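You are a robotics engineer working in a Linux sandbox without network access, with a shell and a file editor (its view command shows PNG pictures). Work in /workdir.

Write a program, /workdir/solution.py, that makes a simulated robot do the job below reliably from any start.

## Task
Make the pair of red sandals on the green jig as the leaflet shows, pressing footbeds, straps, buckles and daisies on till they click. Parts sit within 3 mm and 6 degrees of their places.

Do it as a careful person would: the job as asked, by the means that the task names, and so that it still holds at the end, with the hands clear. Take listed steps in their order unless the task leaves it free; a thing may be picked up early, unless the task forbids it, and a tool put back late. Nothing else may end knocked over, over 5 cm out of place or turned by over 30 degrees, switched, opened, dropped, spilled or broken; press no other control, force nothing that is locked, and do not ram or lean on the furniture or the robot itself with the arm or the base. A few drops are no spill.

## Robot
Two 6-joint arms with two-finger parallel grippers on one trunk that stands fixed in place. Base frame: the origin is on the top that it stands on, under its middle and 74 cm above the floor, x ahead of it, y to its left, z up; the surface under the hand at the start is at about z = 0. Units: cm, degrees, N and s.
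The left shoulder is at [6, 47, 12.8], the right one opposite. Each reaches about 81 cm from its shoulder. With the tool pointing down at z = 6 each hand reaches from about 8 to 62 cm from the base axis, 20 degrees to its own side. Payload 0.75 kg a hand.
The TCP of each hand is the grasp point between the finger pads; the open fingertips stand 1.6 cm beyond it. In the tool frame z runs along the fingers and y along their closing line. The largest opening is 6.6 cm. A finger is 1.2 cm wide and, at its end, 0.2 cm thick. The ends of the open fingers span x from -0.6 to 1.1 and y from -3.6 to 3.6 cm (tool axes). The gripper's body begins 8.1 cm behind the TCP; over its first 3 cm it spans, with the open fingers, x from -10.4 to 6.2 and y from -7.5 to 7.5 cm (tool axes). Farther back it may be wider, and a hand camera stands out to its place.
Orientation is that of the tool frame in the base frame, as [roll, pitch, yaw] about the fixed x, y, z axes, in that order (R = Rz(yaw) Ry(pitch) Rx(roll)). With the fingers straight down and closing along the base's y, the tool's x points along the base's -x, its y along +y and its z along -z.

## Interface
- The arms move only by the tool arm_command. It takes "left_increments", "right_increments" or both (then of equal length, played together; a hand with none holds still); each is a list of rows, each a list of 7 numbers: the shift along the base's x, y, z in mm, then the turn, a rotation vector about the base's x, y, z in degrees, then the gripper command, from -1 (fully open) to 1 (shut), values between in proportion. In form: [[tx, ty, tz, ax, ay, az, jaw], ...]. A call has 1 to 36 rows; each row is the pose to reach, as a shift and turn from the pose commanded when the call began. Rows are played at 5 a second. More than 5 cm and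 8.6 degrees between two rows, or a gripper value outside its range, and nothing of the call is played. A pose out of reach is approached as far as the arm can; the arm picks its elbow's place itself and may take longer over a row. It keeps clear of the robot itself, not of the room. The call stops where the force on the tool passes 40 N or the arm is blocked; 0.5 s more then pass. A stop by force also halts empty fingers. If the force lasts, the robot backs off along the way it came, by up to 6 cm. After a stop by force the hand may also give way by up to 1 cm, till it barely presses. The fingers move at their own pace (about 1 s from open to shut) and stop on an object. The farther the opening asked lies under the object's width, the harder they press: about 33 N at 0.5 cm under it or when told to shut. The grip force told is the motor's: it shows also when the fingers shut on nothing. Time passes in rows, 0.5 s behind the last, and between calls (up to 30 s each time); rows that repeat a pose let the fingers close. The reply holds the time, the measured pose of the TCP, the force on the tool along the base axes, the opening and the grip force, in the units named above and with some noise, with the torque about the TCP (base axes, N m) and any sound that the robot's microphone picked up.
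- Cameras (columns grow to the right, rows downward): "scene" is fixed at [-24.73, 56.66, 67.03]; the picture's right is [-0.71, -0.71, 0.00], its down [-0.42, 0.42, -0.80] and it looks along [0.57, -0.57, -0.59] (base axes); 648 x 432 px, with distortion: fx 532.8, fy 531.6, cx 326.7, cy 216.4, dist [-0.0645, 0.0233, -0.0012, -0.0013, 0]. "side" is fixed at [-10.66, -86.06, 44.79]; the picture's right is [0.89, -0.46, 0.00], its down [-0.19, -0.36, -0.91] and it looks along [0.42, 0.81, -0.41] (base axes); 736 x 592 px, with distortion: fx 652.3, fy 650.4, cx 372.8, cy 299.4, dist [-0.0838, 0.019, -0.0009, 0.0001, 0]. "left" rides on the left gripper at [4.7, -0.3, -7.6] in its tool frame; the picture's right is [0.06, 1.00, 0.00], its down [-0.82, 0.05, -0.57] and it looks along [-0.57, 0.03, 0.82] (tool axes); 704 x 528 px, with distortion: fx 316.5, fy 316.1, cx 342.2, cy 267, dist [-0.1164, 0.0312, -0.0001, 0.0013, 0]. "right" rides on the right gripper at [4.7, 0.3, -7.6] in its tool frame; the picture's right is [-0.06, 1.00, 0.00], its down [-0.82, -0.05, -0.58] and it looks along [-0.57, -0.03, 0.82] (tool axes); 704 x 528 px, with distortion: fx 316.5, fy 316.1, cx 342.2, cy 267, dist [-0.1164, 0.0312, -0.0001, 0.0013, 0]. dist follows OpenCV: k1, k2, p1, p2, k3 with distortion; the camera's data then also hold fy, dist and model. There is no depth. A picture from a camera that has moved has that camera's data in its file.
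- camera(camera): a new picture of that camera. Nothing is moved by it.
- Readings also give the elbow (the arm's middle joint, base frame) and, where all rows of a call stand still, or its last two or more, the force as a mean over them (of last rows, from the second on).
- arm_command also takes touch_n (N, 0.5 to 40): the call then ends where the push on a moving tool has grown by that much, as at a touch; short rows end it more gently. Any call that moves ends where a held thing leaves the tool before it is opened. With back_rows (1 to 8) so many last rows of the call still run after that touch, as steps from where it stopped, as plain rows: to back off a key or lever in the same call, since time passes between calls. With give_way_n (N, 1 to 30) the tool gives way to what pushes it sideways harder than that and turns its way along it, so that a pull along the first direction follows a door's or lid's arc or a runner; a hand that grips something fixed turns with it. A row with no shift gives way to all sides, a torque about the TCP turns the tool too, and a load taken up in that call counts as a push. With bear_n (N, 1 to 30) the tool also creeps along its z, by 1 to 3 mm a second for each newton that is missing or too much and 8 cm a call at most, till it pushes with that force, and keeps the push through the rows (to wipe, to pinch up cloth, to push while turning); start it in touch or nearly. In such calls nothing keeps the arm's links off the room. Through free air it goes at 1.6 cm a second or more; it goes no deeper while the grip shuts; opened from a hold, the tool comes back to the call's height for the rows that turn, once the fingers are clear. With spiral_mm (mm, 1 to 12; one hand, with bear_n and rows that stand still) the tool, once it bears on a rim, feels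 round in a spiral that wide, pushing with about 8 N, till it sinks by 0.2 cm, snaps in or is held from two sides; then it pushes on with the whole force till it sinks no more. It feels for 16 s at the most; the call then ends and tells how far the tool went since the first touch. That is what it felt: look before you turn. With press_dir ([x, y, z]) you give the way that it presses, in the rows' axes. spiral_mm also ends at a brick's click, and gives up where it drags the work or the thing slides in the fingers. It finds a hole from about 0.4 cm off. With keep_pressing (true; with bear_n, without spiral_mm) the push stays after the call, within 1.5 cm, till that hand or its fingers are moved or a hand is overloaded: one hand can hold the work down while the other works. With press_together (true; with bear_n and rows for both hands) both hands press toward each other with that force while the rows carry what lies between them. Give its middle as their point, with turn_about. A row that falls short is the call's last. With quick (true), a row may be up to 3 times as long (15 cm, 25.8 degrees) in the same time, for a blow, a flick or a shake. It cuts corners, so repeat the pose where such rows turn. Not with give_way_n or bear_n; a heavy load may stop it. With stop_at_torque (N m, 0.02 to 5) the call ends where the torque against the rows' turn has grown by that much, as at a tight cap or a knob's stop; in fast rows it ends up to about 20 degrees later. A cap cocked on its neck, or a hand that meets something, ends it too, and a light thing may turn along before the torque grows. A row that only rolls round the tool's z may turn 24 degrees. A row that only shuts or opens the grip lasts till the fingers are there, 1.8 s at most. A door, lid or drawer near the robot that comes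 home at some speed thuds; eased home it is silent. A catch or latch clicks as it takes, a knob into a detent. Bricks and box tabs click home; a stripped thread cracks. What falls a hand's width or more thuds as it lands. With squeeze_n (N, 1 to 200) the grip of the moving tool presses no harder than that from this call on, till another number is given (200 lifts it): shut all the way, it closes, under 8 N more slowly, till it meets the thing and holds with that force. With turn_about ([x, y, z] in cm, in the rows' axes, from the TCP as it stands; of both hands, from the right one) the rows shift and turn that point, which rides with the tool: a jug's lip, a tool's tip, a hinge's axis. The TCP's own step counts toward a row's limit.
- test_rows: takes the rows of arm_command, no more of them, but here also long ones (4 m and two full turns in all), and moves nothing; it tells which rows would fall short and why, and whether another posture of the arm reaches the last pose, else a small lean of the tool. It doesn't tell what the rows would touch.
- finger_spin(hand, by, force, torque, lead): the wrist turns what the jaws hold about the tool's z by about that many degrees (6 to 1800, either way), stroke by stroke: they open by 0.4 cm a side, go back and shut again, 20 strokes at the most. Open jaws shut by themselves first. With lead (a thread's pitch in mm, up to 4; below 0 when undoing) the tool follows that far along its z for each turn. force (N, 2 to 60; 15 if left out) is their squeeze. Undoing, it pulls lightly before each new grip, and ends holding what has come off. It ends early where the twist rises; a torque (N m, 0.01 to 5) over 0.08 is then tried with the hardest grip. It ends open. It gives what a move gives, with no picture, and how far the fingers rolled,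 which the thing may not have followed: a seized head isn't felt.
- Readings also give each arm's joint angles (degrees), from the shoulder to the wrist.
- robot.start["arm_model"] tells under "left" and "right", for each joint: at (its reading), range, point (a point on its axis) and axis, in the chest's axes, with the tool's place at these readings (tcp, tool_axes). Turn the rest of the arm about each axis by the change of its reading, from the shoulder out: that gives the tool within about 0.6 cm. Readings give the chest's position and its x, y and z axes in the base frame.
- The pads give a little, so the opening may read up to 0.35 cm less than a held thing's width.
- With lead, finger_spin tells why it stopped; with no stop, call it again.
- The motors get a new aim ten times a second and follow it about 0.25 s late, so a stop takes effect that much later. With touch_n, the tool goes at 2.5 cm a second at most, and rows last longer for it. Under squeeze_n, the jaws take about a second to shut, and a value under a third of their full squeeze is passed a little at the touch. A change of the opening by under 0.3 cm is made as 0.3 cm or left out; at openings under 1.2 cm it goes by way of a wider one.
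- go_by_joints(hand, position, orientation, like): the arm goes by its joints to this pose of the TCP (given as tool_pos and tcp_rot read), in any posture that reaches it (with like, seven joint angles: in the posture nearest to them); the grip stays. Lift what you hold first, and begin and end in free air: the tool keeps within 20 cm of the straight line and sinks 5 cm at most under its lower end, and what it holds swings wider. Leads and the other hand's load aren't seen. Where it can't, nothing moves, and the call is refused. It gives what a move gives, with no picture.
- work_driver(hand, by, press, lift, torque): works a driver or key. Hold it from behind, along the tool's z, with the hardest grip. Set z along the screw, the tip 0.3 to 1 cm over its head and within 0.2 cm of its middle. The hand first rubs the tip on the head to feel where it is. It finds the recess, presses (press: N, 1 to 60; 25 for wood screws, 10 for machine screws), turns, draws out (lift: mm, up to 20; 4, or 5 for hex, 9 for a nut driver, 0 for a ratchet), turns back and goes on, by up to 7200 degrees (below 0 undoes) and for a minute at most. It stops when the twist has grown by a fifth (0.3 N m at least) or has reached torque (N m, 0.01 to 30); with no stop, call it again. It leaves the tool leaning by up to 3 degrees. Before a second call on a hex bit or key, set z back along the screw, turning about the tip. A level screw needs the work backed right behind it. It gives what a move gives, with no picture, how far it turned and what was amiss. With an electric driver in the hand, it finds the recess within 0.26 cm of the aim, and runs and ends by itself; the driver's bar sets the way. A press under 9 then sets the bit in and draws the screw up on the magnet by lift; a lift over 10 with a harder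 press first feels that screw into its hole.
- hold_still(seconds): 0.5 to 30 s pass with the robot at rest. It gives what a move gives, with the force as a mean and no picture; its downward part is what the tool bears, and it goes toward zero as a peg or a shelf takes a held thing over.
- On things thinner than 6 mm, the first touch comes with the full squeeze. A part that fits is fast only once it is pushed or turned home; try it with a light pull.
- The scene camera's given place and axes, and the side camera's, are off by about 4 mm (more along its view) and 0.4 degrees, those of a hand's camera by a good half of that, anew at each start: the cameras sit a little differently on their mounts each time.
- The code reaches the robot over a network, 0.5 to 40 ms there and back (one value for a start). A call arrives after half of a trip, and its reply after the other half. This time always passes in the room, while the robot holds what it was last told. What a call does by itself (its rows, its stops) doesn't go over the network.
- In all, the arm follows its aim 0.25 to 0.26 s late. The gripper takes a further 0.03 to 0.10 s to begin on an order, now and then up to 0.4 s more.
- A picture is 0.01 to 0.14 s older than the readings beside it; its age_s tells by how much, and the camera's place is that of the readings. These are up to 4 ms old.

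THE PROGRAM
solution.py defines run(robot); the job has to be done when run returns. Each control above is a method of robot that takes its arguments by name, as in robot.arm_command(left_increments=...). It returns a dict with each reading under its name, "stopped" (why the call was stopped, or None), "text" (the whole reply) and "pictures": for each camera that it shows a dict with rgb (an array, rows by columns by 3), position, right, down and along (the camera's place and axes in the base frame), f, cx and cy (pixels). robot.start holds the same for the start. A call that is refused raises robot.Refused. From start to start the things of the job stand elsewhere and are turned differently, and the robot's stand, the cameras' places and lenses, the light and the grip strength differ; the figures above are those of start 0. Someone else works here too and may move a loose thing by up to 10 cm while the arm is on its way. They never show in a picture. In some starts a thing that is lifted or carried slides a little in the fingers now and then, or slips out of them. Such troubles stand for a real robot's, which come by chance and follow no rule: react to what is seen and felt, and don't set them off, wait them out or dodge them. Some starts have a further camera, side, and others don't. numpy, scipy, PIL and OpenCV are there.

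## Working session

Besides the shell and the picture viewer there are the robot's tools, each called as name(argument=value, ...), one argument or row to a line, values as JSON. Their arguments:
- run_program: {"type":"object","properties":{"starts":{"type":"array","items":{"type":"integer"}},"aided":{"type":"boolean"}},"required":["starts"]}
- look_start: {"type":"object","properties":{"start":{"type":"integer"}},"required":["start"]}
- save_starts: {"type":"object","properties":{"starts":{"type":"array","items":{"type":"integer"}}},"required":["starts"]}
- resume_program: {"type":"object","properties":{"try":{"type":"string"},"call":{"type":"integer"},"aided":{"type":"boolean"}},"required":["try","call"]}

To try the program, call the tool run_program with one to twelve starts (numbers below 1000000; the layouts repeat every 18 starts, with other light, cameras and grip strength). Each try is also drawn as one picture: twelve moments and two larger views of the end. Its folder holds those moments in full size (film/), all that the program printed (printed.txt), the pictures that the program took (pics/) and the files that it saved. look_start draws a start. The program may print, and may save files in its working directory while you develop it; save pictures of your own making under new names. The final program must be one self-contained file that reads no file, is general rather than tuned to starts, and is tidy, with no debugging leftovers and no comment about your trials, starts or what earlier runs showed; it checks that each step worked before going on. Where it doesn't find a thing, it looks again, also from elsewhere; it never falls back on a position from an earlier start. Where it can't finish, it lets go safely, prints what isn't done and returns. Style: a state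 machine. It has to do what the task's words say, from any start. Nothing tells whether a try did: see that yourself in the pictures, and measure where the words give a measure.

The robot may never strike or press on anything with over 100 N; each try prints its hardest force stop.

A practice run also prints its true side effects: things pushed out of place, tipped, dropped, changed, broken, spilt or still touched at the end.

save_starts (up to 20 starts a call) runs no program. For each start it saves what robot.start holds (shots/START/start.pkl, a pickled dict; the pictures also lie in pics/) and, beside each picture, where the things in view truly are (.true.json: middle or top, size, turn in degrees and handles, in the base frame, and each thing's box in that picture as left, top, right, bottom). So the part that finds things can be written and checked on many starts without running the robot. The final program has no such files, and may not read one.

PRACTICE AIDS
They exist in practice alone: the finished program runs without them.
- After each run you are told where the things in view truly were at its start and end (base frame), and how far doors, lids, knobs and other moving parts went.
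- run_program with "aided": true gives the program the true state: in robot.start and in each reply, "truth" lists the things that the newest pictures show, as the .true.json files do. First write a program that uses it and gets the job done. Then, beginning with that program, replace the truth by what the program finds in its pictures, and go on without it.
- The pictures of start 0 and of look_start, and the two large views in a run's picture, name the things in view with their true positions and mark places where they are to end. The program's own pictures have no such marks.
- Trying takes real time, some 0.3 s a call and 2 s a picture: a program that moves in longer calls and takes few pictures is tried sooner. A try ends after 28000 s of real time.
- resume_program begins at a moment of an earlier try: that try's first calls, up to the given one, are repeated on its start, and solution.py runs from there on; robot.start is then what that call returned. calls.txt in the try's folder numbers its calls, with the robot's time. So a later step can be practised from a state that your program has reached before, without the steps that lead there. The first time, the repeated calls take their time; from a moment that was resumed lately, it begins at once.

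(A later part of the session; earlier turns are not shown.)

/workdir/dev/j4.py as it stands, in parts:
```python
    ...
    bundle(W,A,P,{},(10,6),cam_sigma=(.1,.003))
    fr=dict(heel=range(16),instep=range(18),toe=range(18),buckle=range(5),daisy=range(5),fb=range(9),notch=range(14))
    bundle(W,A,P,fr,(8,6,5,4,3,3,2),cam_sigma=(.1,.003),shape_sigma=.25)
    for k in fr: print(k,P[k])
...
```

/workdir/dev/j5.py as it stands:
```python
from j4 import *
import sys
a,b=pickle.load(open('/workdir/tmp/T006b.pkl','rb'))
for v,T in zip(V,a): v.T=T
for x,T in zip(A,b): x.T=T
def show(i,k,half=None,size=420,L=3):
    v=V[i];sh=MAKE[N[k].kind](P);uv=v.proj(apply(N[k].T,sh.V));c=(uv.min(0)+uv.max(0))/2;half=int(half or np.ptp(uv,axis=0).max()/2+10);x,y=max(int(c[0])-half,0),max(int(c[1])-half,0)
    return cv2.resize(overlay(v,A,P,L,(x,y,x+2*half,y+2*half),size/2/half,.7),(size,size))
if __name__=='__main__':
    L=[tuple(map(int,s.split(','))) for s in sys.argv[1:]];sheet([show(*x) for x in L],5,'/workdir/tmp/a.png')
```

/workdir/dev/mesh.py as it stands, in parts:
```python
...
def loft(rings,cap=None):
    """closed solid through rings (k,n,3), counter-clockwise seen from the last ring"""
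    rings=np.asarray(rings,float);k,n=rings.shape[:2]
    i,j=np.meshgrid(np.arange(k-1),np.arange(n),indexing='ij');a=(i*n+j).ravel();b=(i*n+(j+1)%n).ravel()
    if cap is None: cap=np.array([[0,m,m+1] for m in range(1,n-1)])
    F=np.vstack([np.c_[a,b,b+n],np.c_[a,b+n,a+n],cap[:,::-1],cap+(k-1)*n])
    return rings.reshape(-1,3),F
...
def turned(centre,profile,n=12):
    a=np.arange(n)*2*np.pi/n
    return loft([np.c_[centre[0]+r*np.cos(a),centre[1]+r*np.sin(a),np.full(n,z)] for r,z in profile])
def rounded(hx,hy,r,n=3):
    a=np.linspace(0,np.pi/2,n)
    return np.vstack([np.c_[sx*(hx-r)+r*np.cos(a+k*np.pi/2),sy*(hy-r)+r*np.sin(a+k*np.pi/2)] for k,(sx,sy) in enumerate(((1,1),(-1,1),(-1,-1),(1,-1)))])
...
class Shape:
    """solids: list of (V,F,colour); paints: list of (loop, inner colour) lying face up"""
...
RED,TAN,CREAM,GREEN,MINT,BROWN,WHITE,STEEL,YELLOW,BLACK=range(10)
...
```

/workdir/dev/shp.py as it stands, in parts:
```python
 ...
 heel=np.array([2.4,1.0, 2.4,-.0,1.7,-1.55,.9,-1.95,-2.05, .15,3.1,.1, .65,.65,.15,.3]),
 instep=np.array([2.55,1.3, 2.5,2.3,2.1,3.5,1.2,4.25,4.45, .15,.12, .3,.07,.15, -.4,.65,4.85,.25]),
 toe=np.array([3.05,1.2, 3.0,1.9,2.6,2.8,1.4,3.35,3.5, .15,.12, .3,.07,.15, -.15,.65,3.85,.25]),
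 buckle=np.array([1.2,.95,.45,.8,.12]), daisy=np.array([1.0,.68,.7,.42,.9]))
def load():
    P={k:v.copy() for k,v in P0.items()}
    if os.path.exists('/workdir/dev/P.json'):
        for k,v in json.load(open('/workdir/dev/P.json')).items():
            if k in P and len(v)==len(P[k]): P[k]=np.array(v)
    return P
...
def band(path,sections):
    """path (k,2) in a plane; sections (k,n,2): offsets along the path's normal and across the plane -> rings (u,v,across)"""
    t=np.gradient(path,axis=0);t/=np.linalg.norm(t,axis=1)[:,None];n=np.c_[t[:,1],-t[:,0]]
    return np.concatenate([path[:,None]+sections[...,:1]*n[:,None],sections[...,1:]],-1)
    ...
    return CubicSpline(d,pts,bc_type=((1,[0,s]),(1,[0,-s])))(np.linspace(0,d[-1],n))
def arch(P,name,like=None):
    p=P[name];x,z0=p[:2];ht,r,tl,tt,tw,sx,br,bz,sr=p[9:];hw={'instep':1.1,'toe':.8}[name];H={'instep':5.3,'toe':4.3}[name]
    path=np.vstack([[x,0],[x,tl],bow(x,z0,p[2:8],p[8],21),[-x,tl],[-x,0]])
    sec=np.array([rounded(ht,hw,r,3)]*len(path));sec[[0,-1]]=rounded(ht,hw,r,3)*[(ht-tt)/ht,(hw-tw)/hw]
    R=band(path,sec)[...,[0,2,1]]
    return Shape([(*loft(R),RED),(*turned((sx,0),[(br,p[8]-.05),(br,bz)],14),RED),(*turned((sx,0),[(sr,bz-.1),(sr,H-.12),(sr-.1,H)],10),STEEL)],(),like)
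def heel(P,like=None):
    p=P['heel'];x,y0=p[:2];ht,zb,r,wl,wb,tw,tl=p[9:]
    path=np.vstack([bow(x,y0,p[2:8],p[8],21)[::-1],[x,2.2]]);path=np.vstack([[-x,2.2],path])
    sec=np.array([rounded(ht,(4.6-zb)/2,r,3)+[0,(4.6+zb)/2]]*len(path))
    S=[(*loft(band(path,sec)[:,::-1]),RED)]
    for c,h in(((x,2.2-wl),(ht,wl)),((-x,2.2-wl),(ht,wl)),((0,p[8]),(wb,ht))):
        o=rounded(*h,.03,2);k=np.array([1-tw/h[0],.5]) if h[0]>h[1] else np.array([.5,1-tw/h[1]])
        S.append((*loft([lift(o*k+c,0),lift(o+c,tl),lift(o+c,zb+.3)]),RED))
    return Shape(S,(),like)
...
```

View /workdir/tmp/a.png

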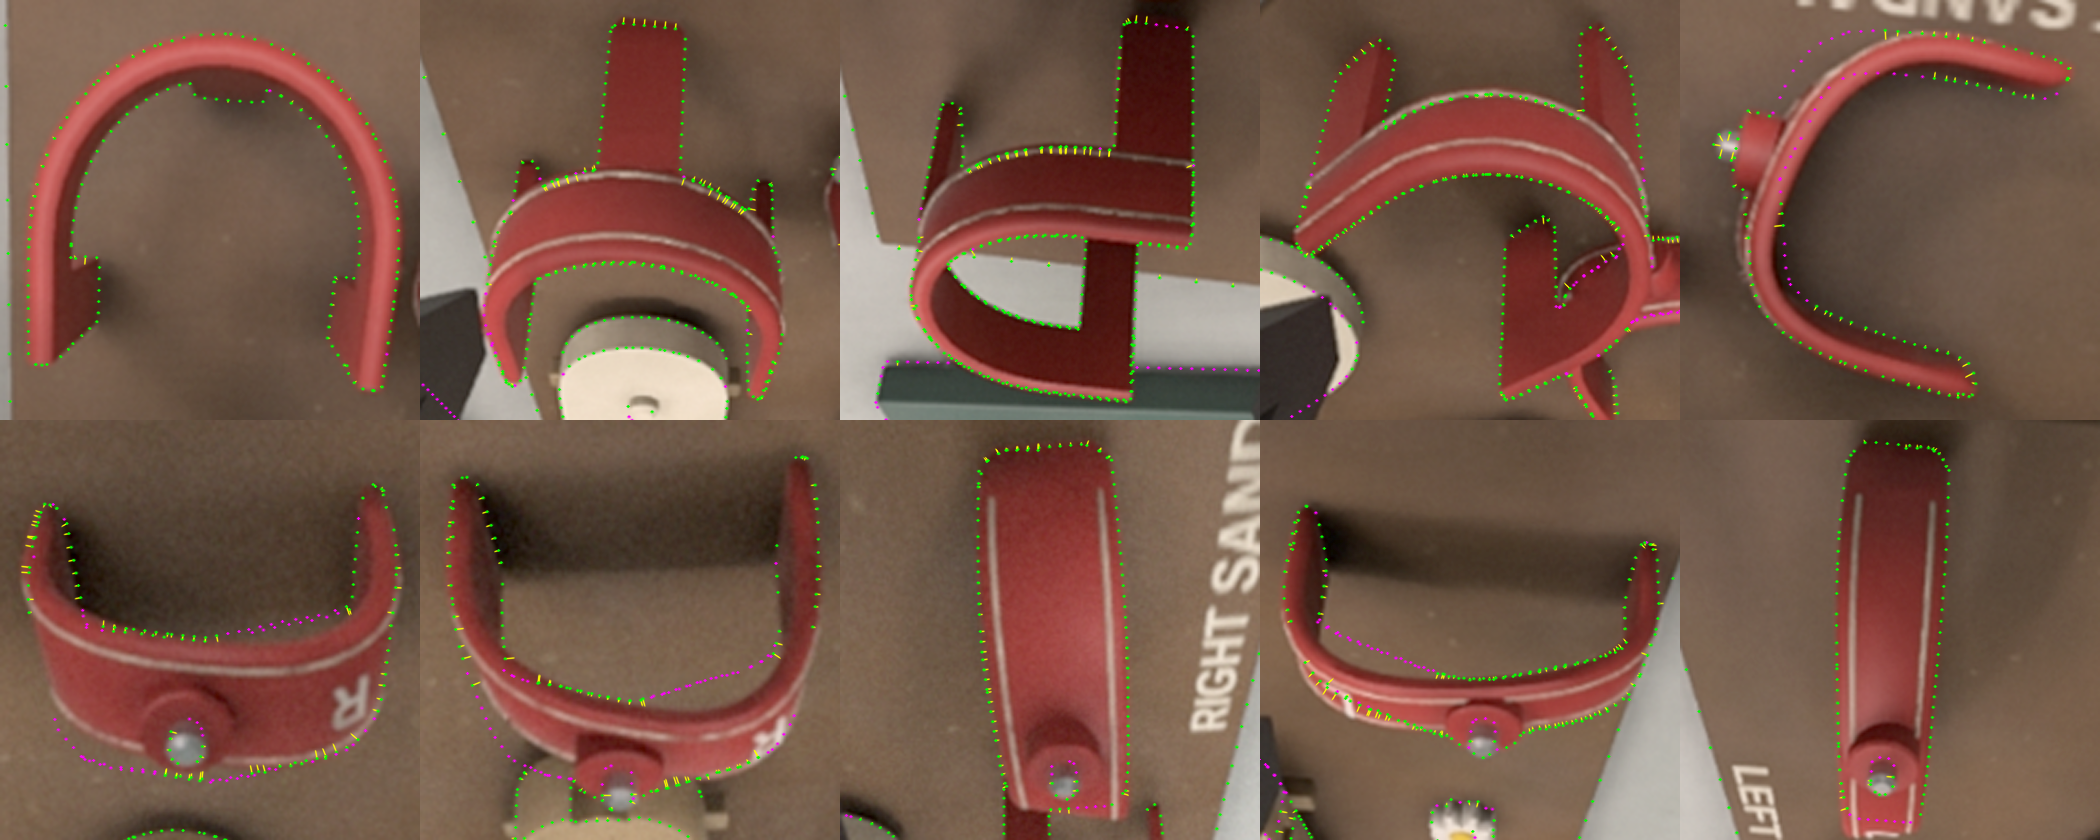

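```bash
cd /workdir/dev; python - <<'EOF'
s=open('shp.py').read()
a=s.index(" instep=np.array");b=s.index(" buckle=np.array")
s=s[:a]+''' instep=np.array([2.55,1.3, 2.6,2.85,3.0,3.15,3.1,2.9,2.75,2.6,2.55, .16,.14, .3,.05,.15, -.35,.63,4.85,.21]),
 toe=np.array([3.05,1.2, 3.0,2.85,2.6,2.4,2.3,2.3,2.45,2.7,2.95, .16,.14, .3,.05,.15, -.3,.63,3.85,.21]),
'''+s[b:]
a=s.index("def arch(");b=s.index("def heel(")
s=s[:a]+'''def arch(P,name,like=None):
    p=P[name];x,z0=p[:2];ht,r,tl,tt,tw,sx,br,bz,sr=p[11:];hw={'instep':1.1,'toe':.8}[name];H={'instep':5.3,'toe':4.3}[name]
    a=np.linspace(0,np.pi,23);rad=CubicSpline(np.linspace(0,np.pi,11),np.r_[x,p[2:11],x],bc_type='clamped')(a)
    path=np.vstack([[x,0],[x,tl],np.c_[rad*np.cos(a),z0+rad*np.sin(a)],[-x,tl],[-x,0]])
    sec=np.array([rounded(ht,hw,r,3)]*len(path));sec[[0,-1]]=rounded(ht,hw,r,3)*[(ht-tt)/ht,(hw-tw)/hw]
    R=band(path,sec)[...,[0,2,1]]
    return Shape([(*loft(R),RED),(*turned((sx,0),[(br,bz-.5),(br,bz)],14),RED),(*turned((sx,0),[(sr*.7,bz-.1),(sr,H-sr),(sr*.8,H-.4*sr),(sr*.3,H)],10),STEEL)],(),like)
'''+s[b:]
open('shp.py','w').write(s)
s=open('j4.py').read().replace("instep=range(18),toe=range(18)","instep=[0,*range(2,12),*range(13,20)],toe=[0,*range(2,12),*range(13,20)]").replace("(8,6,5,4,3,3,2)","(10,8,6,5,4,3,3,2)")
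open('j4.py','w').write(s)
EOF
python j4.py | tail -23;python j5.py 9,8 56,2 20,1 28,4,30 29,5,30 27,5,30 31,5,30 33,6 37,6 74,7
```

```text
3 {'jig': (7572, 0.45, -0.06), 'board': (2724, 0.28, -0.18), 'outsole': (8534, 0.23, 0.11), 'heel': (6862, 0.41, -0.02), 'toe': (2255, 0.57, 0.01), 'daisy': (954, 0.6, -0.1), 'buckle': (608, 0.68, -0.14), 'footbed': (12522, 0.24, -0.0), 'instep': (3530, 0.53, -0.02)}
2 {'jig': (7399, 0.42, -0.06), 'board': (2708, 0.27, -0.16), 'outsole': (8443, 0.22, 0.11), 'heel': (6731, 0.39, -0.02), 'toe': (2126, 0.48, 0.02), 'daisy': (935, 0.59, -0.09), 'buckle': (580, 0.65, -0.08), 'footbed': (12350, 0.23, -0.0), 'instep': (3329, 0.43, -0.01)}
heel [ 2.397  1.073  2.216 -0.377  1.592 -1.358  0.799 -1.863 -2.027  0.19   2.95   0.254  0.595  0.604  0.119  0.212]
instep [ 2.536  1.3    2.622  2.892  3.115  2.994  2.76   2.649  2.637  2.645  2.577  0.182  0.14   0.285  0.01   0.224 -0.298  0.626  4.841  0.231]
toe [ 3.049  1.2    3.028  3.057  2.492  2.402  2.258  2.24   2.387  2.665  3.026  0.117  0.14   0.278 -0.026  0.137 -0.295  0.642  3.822  0.184]
buckle [1.245 0.937 0.43  0.893 0.234]
daisy [1.026 0.709 0.746 0.408 1.041]
fb [0.05  0.031 1.748 1.772 1.76  1.753 1.759 1.743 0.034]
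notch [ 0.656 -7.976 -5.156 -3.879  2.156 -2.242 -1.634  0.632  2.231 -2.441  2.788  4.462  2.845 -2.77 ]
jig [ 0.011 -0.086  0.     0.     0.    -0.001]
board [-0.076 -0.008 -0.     0.     0.     0.   ]
board [ 0.07 -0.   -0.    0.   -0.    0.  ]
outsole [ 0.     0.022  0.     0.     0.    -0.001]
outsole [ 0.015  0.015 -0.     0.    -0.     0.   ]
heel [-0.048 -0.03   0.     0.     0.    -0.001]
toe [-0.076 -0.038  0.     0.     0.    -0.   ]
instep [ 0.09  -0.038 -0.     0.    -0.     0.002]
heel [ 0.068 -0.029  0.     0.    -0.     0.002]
daisy [ 0.037 -0.089  0.     0.    -0.     0.001]
buckle [ 0.089 -0.079  0.     0.     0.    -0.   ]
footbed [-0.029  0.013  0.    -0.     0.     0.   ]
footbed [ 0.05   0.012 -0.     0.    -0.     0.001]
instep [-0.004 -0.044  0.032 -0.005 -0.008 -0.001]
```

View /workdir/tmp/a.png

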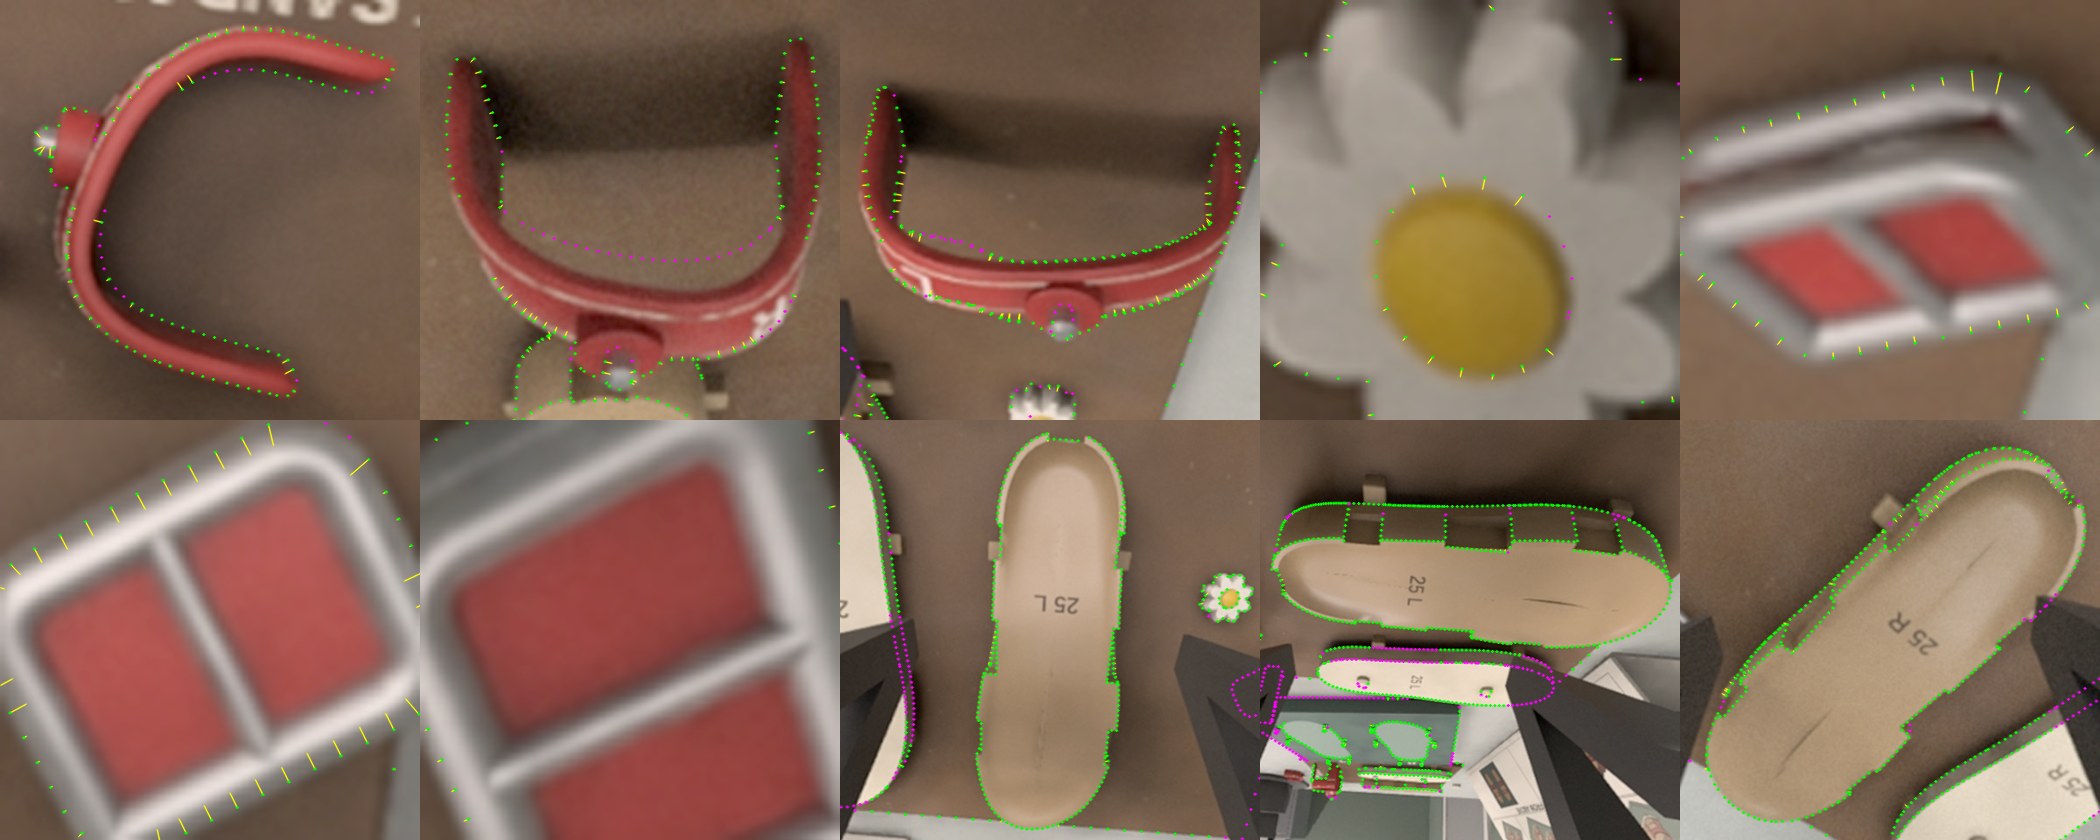

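```bash
cd /workdir/dev; python - <<'EOF'
import json
s=open('shp.py').read()
s=s.replace("-.35,.63,4.85,.21]),","-.35,.63,4.85,.21,.2]),").replace("-.3,.63,3.85,.21]),","-.3,.63,3.85,.21,.1]),")
s=s.replace("ht,r,tl,tt,tw,sx,br,bz,sr=p[11:]","ht,r,tl,tt,tw,sx,br,bz,sr,sl=p[11:]")
s=s.replace("    R=band(path,sec)[...,[0,2,1]]\n","    R=band(path,sec)[...,[0,2,1]];R[...,2]-=sl*R[...,1]*np.clip((path[:,1:]-z0)/(path[:,1].max()-z0),0,1)\n")
open('shp.py','w').write(s)
P=json.load(open('P.json'));P['buckle']=[1.2,.95,.4,.8,.14];P['daisy']=[1.,.69,.66,.41,.9];P['fb'][1]=.85;json.dump(P,open('P.json','w'))
s=open('j4.py').read().replace("range(13,20)","range(13,21)").replace("buckle=range(5),daisy=range(5),fb=range(9)","buckle=[2,4],daisy=[1,2,3],fb=[0,*range(2,9)]")
open('j4.py','w').write(s)
EOF
python j4.py | tail -22;python j5.py 9,8 11,8 14,8 56,2 55,2 61,2 58,2 20,1 18,1 25,1
```

```text
2 {'jig': (7393, 0.42, -0.06), 'board': (2709, 0.27, -0.17), 'outsole': (8438, 0.22, 0.11), 'heel': (6723, 0.39, -0.02), 'toe': (1637, 0.26, 0.02), 'daisy': (929, 0.65, -0.02), 'buckle': (570, 0.75, -0.07), 'footbed': (11765, 0.28, -0.01), 'instep': (3730, 0.35, 0.03)}
heel [ 2.397  1.084  2.186 -0.46   1.577 -1.373  0.777 -1.874 -2.029  0.19   2.949  0.253  0.596  0.604  0.117  0.209]
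instep [ 2.535  1.3    2.62   2.917  3.239  3.218  2.948  2.817  2.75   2.677  2.585  0.181  0.14   0.29   0.012  0.213 -0.292  0.631  4.839  0.237  0.214]
toe [ 3.024  1.2    3.061  3.024  2.688  2.341  2.144  2.153  2.317  2.633  2.958  0.179  0.14   0.299  0.028  0.146 -0.289  0.654  3.805  0.177  0.249]
buckle [1.2   0.95  0.396 0.8   0.173]
daisy [1.    0.68  0.773 0.404 0.9  ]
fb [0.053 0.85  1.746 1.769 1.757 1.751 1.758 1.744 0.014]
notch [ 0.662 -7.973 -5.154 -3.878  2.156 -2.245 -1.634  0.635  2.23  -2.443  2.791  4.472  2.845 -2.767]
jig [ 0.01  -0.087  0.     0.     0.    -0.001]
board [-0.077 -0.011 -0.     0.    -0.     0.   ]
board [ 0.069 -0.002 -0.     0.    -0.     0.   ]
outsole [-0.001  0.019  0.     0.     0.    -0.001]
outsole [ 0.017  0.015 -0.     0.    -0.     0.001]
heel [-0.047 -0.033  0.     0.     0.    -0.001]
toe [-0.082 -0.039  0.     0.     0.    -0.001]
instep [ 0.092 -0.034 -0.     0.     0.     0.002]
heel [ 0.067 -0.028  0.     0.    -0.     0.002]
daisy [ 0.042 -0.083  0.     0.    -0.     0.   ]
buckle [ 0.07  -0.097  0.     0.     0.    -0.001]
footbed [-0.03  0.01  0.   -0.    0.    0.  ]
footbed [ 0.052  0.011  0.    -0.    -0.     0.001]
instep [-0.007 -0.031  0.034  0.001 -0.007 -0.   ]
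```

View /workdir/tmp/a.png

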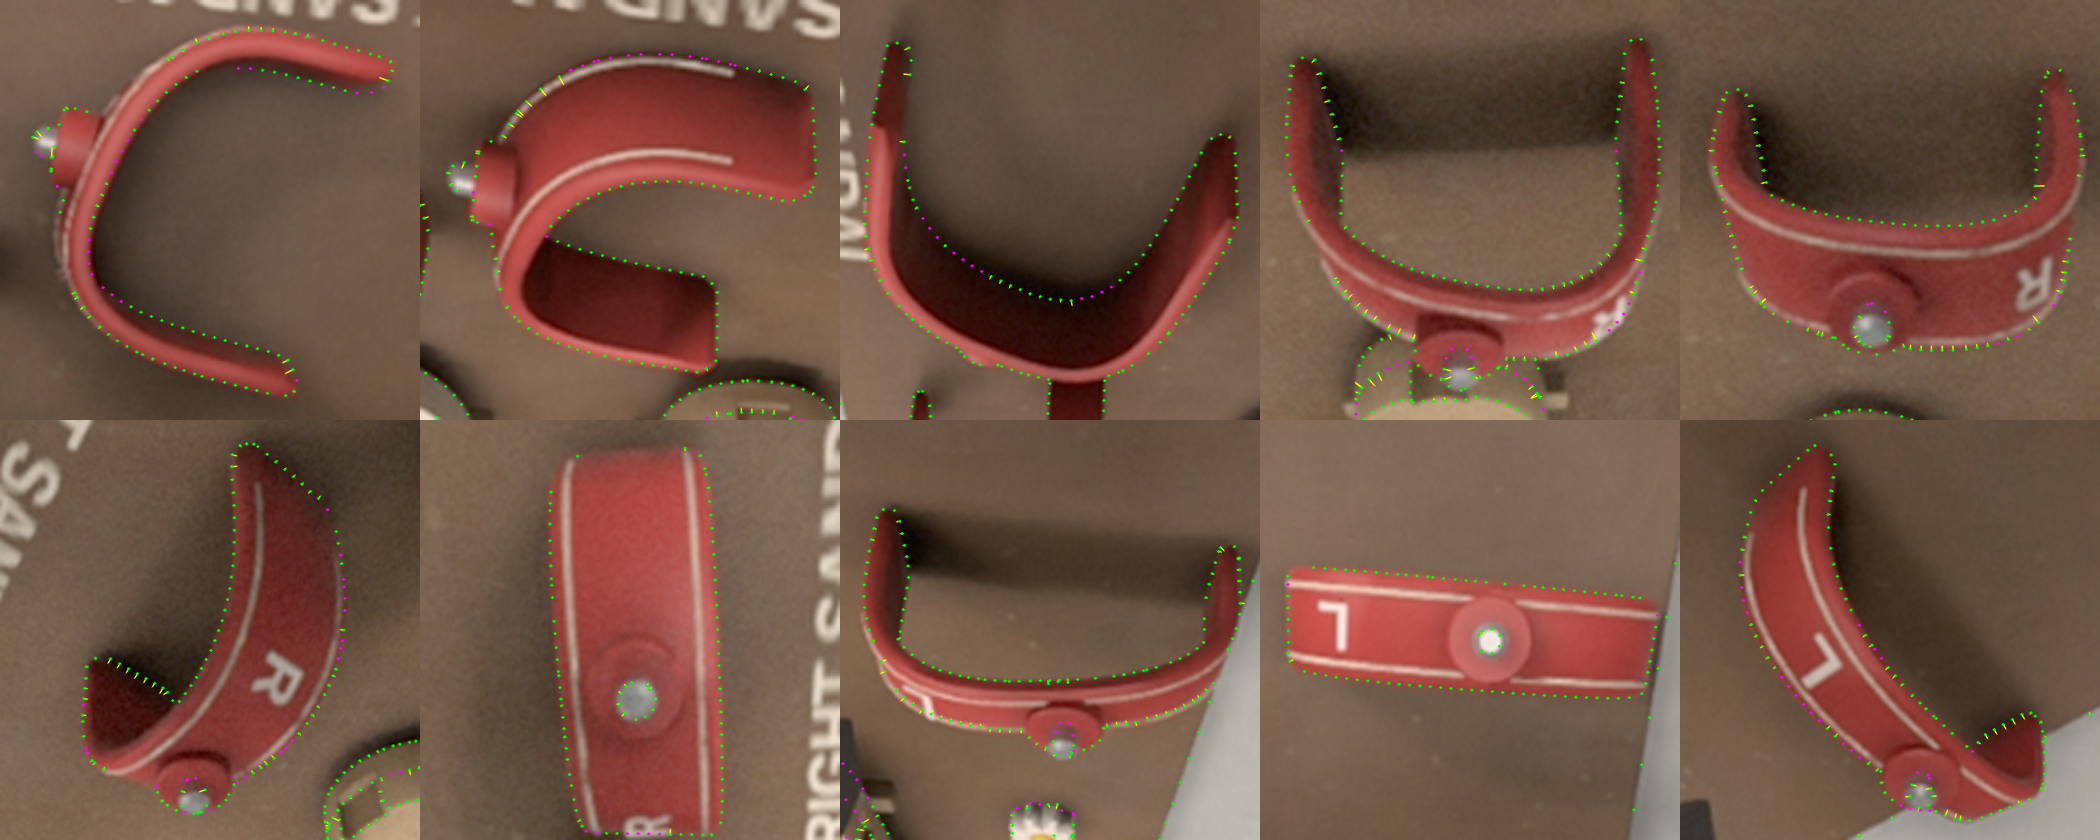

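```bash
cd /workdir; ls; ls dev src runs; cat build.py
```

```text
build.py
dev
pics
runs
shots
solution.py
src
start0
tmp
tools.py
dev:
P.json
__pycache__
an1.py
ba.py
base0.py
e1.py
e10.py
e2.py
e3.py
e4.py
e5.py
e6.py
e7.py
e8.py
e9.py
g1.py
g2.py
g3.py
j1.py
j2.py
j3.py
j4.py
j5.py
k1.py
kin0.py
mesh.py
s1.py
shp.py
sol.py
vis0.py

runs:
003_start14
004_start14
005_start4
005_start8
006_start32
007_start0
007_start2
008_start0

src:
a_geometry.py
d_kinematics.py
import glob,sys
def text(extra=(),upto=None):
    files=sorted(glob.glob('/workdir/src/*.py'))
    return '\n\n\n'.join(open(f).read().strip('\n') for f in files+list(extra))+'\n'
if __name__=='__main__':
    open('/workdir/dev/sol.py','w').write(text())
    open('/workdir/solution.py','w').write(text(sys.argv[1:]))
```

```bash
cd /workdir; cat src/a_geometry.py; cat src/d_kinematics.py
```

```text
"""Makes the pair of sandals on the jig, in the order of the leaflet.

The hand cameras are calibrated on the fingers, the jig and the boards; every
part is found by fitting its mesh to the edges in the pictures.  A state machine
then looks, plans, picks, carries, seats and checks one part after the other.
Units are cm, degrees and N; poses are 4 x 4 matrices.
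"""
import copy
import itertools
from dataclasses import dataclass, field

import cv2
import numpy as np
from scipy import ndimage
from scipy.interpolate import CubicSpline
from scipy.spatial.transform import Rotation


# ---------------------------------------------------------------- geometry

def turn(axis, degrees):
    """Rotation matrices about the x, y or z axis (0, 1, 2)."""
    angle = np.radians(degrees)
    out = np.zeros(np.shape(angle) + (3, 3))
    i, j = (axis + 1) % 3, (axis + 2) % 3
    out[..., axis, axis] = 1
    out[..., i, i] = out[..., j, j] = np.cos(angle)
    out[..., j, i] = np.sin(angle)
    out[..., i, j] = -np.sin(angle)
    return out


def pose(rotation=np.eye(3), at=(0, 0, 0)):
    shape = np.broadcast_shapes(np.shape(rotation)[:-2], np.shape(at)[:-1])
    out = np.zeros(shape + (4, 4))
    out[..., :3, :3], out[..., :3, 3], out[..., 3, 3] = rotation, at, 1
    return out


def shift(x=0., y=0., z=0.):
    return pose(at=(x, y, z))


def level_pose(x, y, z, yaw):
    return pose(turn(2, yaw), np.stack(np.broadcast_arrays(x, y, z), -1))


def invert(frame):
    back = np.swapaxes(frame[..., :3, :3], -1, -2)
    return pose(back, -(back @ frame[..., :3, 3:])[..., 0])


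def apply(frame, points):
    """Points (n, 3) carried by one pose or by a stack of poses."""
    return points @ np.swapaxes(frame[..., :3, :3], -1, -2) + frame[..., None, :3, 3]


def from_twist(twist):
    """Pose from a shift and a rotation vector in radians."""
    twist = np.asarray(twist, float)
    return pose(Rotation.from_rotvec(twist[..., 3:]).as_matrix(), twist[..., :3])


def to_twist(frame):
    return np.concatenate([frame[..., :3, 3], Rotation.from_matrix(frame[..., :3, :3]).as_rotvec()], -1)


def apart(a, b):
    """Distance and angle between two poses."""
    twist = to_twist(invert(a) @ b)
    return np.linalg.norm(twist[..., :3], axis=-1), np.degrees(np.linalg.norm(twist[..., 3:], axis=-1))


def between(a, b, shares):
    """Poses on the straight way from a to b."""
    return a @ from_twist(np.multiply.outer(shares, to_twist(invert(a) @ b)))


def yaw_of(frame):
    return np.degrees(np.arctan2(frame[..., 1, 0], frame[..., 0, 0]))


def tilt_of(frame):
    return np.degrees(np.arccos(np.clip(frame[..., 2, 2], -1, 1)))


def unit(vectors):
    return vectors / (np.linalg.norm(vectors, axis=-1, keepdims=True) + 1e-12)


def ramp(x, zero, one):
    return np.clip((x - zero) / (one - zero), 0, 1)


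def spread(shift_cm, turn_degrees):
    """Standard deviations of a twist; either part may be given by axis."""
    return np.r_[np.broadcast_to(shift_cm, 3), np.radians(np.broadcast_to(turn_degrees, 3))]


def down(yaw=0., pitch=0.):
    """Tool rotation with the fingers down, leaning by pitch away from the camera."""
    return turn(2, yaw) @ turn(1, -np.asarray(pitch, float)) @ np.diag([-1., 1., -1.])
# ---------------------------------------------------------------- kinematics

UPPER_ARM, FOREARM, WRIST_TO_TCP = np.array([5.955, 0, 30]), 30., 20.
JOINT_LOW = np.array([-170, -95, 27, -150, 14, -171])
JOINT_HIGH = np.array([170, 67, 165, 150, 123, 171])
STIFFNESS = np.radians([43, 265, 227, 10, 37, 10.4]) * 100  # N cm per degree


def chain(joints):
    """Tool pose from the shoulder, with a point on each joint's axis and that axis."""
    joints = np.asarray(joints, float)
    rotation, place = np.eye(3), np.zeros(joints.shape[:-1] + (3,))
    links = {1: UPPER_ARM, 2: np.array([0, 0, FOREARM]), 5: np.array([0, 0, WRIST_TO_TCP])}
    points, axes = [], []
    for k, axis in enumerate((2, 1, 1, 2, 1, 2)):
        rotation = rotation @ turn(axis, joints[..., k])
        points.append(place)
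        axes.append(rotation[..., axis])
        if k in links:
            place = place + rotation @ links[k]
    return pose(rotation, place), np.stack(points, -2), np.stack(axes, -2)


def solve_chain(tool):
    """Elbow-up joint angles for tool poses given from the shoulder; NaN out of reach."""
    wrist = tool[..., :3, 3] - WRIST_TO_TCP * tool[..., :3, 2]
    upper, crook = np.linalg.norm(UPPER_ARM), np.arctan2(UPPER_ARM[0], UPPER_ARM[2])
    cosine = ((wrist ** 2).sum(-1) - upper ** 2 - FOREARM ** 2) / (2 * upper * FOREARM)
    bend = np.arccos(np.where(np.abs(cosine) <= 1, cosine, np.nan))
    waist = np.arctan2(wrist[..., 1], wrist[..., 0])
    lean = (np.arctan2(np.hypot(wrist[..., 0], wrist[..., 1]), wrist[..., 2])
            - np.arctan2(FOREARM * np.sin(bend), upper + FOREARM * np.cos(bend)))
    forearm = turn(2, np.degrees(waist)) @ turn(1, np.degrees(lean + bend))
    rest = np.swapaxes(forearm, -1, -2) @ tool[..., :3, :3]
    return np.degrees(np.stack([
        waist, lean - crook, bend + crook, np.arctan2(rest[..., 1, 2], rest[..., 0, 2]),
        np.arccos(np.clip(rest[..., 2, 2], -1, 1)), np.arctan2(rest[..., 2, 1], -rest[..., 2, 0])], -1))


def within_limits(joints, margin=0.):
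    return ((joints > JOINT_LOW + margin) & (joints < JOINT_HIGH - margin)).all(-1)


def sag_and_friction(joints):
    """How far each joint hangs under its aim, and half the width of its dead band."""
    tool, points, axes = chain(joints)
    levers = np.stack([points[2] - points[1], points[3] - points[2], 20 * tool[:3, 2], 20 * tool[:3, 0]])
    moments = axes @ np.cross(levers, [0, 0, -1 / 30]).T
    weights = np.array([[0, 0, 0, 0], [.7, .6, 0, 0], [0, .44, .23, -.16],
                        [0, 0, .8, 0], [0, 0, .3, 0], [0, 0, 0, 0]])
    sag = (moments * weights).sum(1)
    return sag, np.array([.145, .152 + .649 * abs(sag[1]), .39, .2, .23, .16])


class Linkage:
    """Maps an arm's joint readings to the true poses of its camera and fingers."""

    PRIOR = np.r_[np.radians([1.5, 1.5, 1.5, 3, 3, 3]), spread(.8, 1.), spread(.12, .25)]

    def __init__(self, shoulder, mount):
        self.shoulder = pose(at=shoulder)
        self.mount = mount
        self.errors = np.zeros(18)  # joint offsets, twist of the base, twist of the hand

    def ends(self):
        """What comes before the first joint and after the last one."""
        return (self.shoulder @ from_twist(self.errors[6:12]),
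                self.mount @ from_twist(self.errors[12:]) @ invert(self.mount))

    def tool(self, joints):
        base, hand = self.ends()
        return base @ chain(joints + np.degrees(self.errors[:6]))[0] @ hand

    def camera(self, joints):
        return self.tool(joints) @ self.mount

    def joints(self, tool):
        base, hand = self.ends()
        return solve_chain(invert(base) @ tool @ invert(hand)) - np.degrees(self.errors[:6])

    def slopes(self, joints):
        """Twist of the camera, in its own axes, for each of the errors: (n, 6, 18)."""
        base, _ = self.ends()
        _, points, axes = chain(joints + np.degrees(self.errors[:6]))
        camera = self.camera(joints)
        count = len(camera)
        points = np.concatenate([apply(base, points), np.tile(base[:3, 3], (count, 6, 1))], 1)
        axes = np.concatenate([axes @ base[:3, :3].T, np.tile(np.eye(6, 3, -3), (count, 1, 1))], 1)
        shifts = np.cross(axes, camera[:, None, :3, 3] - points)
        shifts[:, 6:9] = np.eye(3)
        rows = np.concatenate([shifts @ camera[:, :3, :3], axes @ camera[:, :3, :3]], 2)
        return np.swapaxes(np.concatenate([rows, np.tile(np.eye(6), (count, 1, 1))], 1), 1, 2)


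class Calibration:
    """Finds the errors of both arms and the places of the flat landmarks together."""

    FLEX = spread(.04, .07)

    def __init__(self):
        self.sightings = []

    def add(self, view, body, seen_at, information):
        """The picture shows the body at seen_at (camera axes), as sure as information says."""
        flexed = information - information @ np.linalg.solve(information + np.diag(self.FLEX ** -2), information)
        self.sightings.append((view.linkage, body, view.joints, seen_at, flexed))

    def forget(self, body):
        """The body was moved: its sightings so far go to a stand-in."""
        stand_in = copy.copy(body)
        self.sightings = [(s[0], stand_in if s[1] is body else s[1], *s[2:]) for s in self.sightings]

    def solve(self, rounds=3):
        linkages = list(dict.fromkeys(s[0] for s in self.sightings))
        bodies = list(dict.fromkeys(s[1] for s in self.sightings))
        first = 18 * len(linkages)
        for _ in range(rounds if self.sightings else 0):
            weights = np.r_[np.tile(Linkage.PRIOR ** -2, len(linkages)), np.tile([.1, .1, 10], len(bodies))]
            normal = np.diag(weights)
            pull = -weights * np.r_[np.concatenate([k.errors for k in linkages]), np.zeros(3 * len(bodies))]
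            for (i, linkage), (j, body) in itertools.product(enumerate(linkages), enumerate(bodies)):
                group = [s[2:] for s in self.sightings if s[0] is linkage and s[1] is body]
                if not group:
                    continue
                joints, seen_at, information = map(np.array, zip(*group))
                camera = linkage.camera(joints)
                miss = to_twist(invert(camera) @ body.pose @ invert(seen_at))
                to_camera = np.swapaxes(camera[:, :3, :3], 1, 2)
                of_body = np.zeros((len(group), 6, 3))
                of_body[:, :3, :2] = to_camera[:, :, :2]
                of_body[:, :3, 2:] = to_camera @ np.cross([0, 0, 1], camera[:, :3, 3] - body.pose[:3, 3])[..., None]
                of_body[:, 3:, 2] = to_camera[:, :, 2]
                slopes = np.concatenate([linkage.slopes(joints), -of_body], 2)
                surprise = np.einsum('ni,nij,nj->n', miss, information, miss)
                information = information / (1 + surprise / max(25, 3 * np.median(surprise)))[:, None, None]
                columns = np.r_[18 * i + np.arange(18), first + 3 * j + np.arange(3)]
                normal[np.ix_(columns, columns)] += np.einsum('nik,nij,njl->kl', slopes, information, slopes,
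                                                              optimize=True)
                pull[columns] += np.einsum('nik,nij,nj->k', slopes, information, miss, optimize=True)
            step = np.linalg.solve(normal, pull)
            for i, linkage in enumerate(linkages):
                linkage.errors = linkage.errors + step[18 * i:18 * i + 18]
            for body, (dx, dy, dyaw) in zip(bodies, step[first:].reshape(-1, 3)):
                body.pose = shift(dx, dy) @ body.pose @ pose(turn(2, np.degrees(dyaw)))
```

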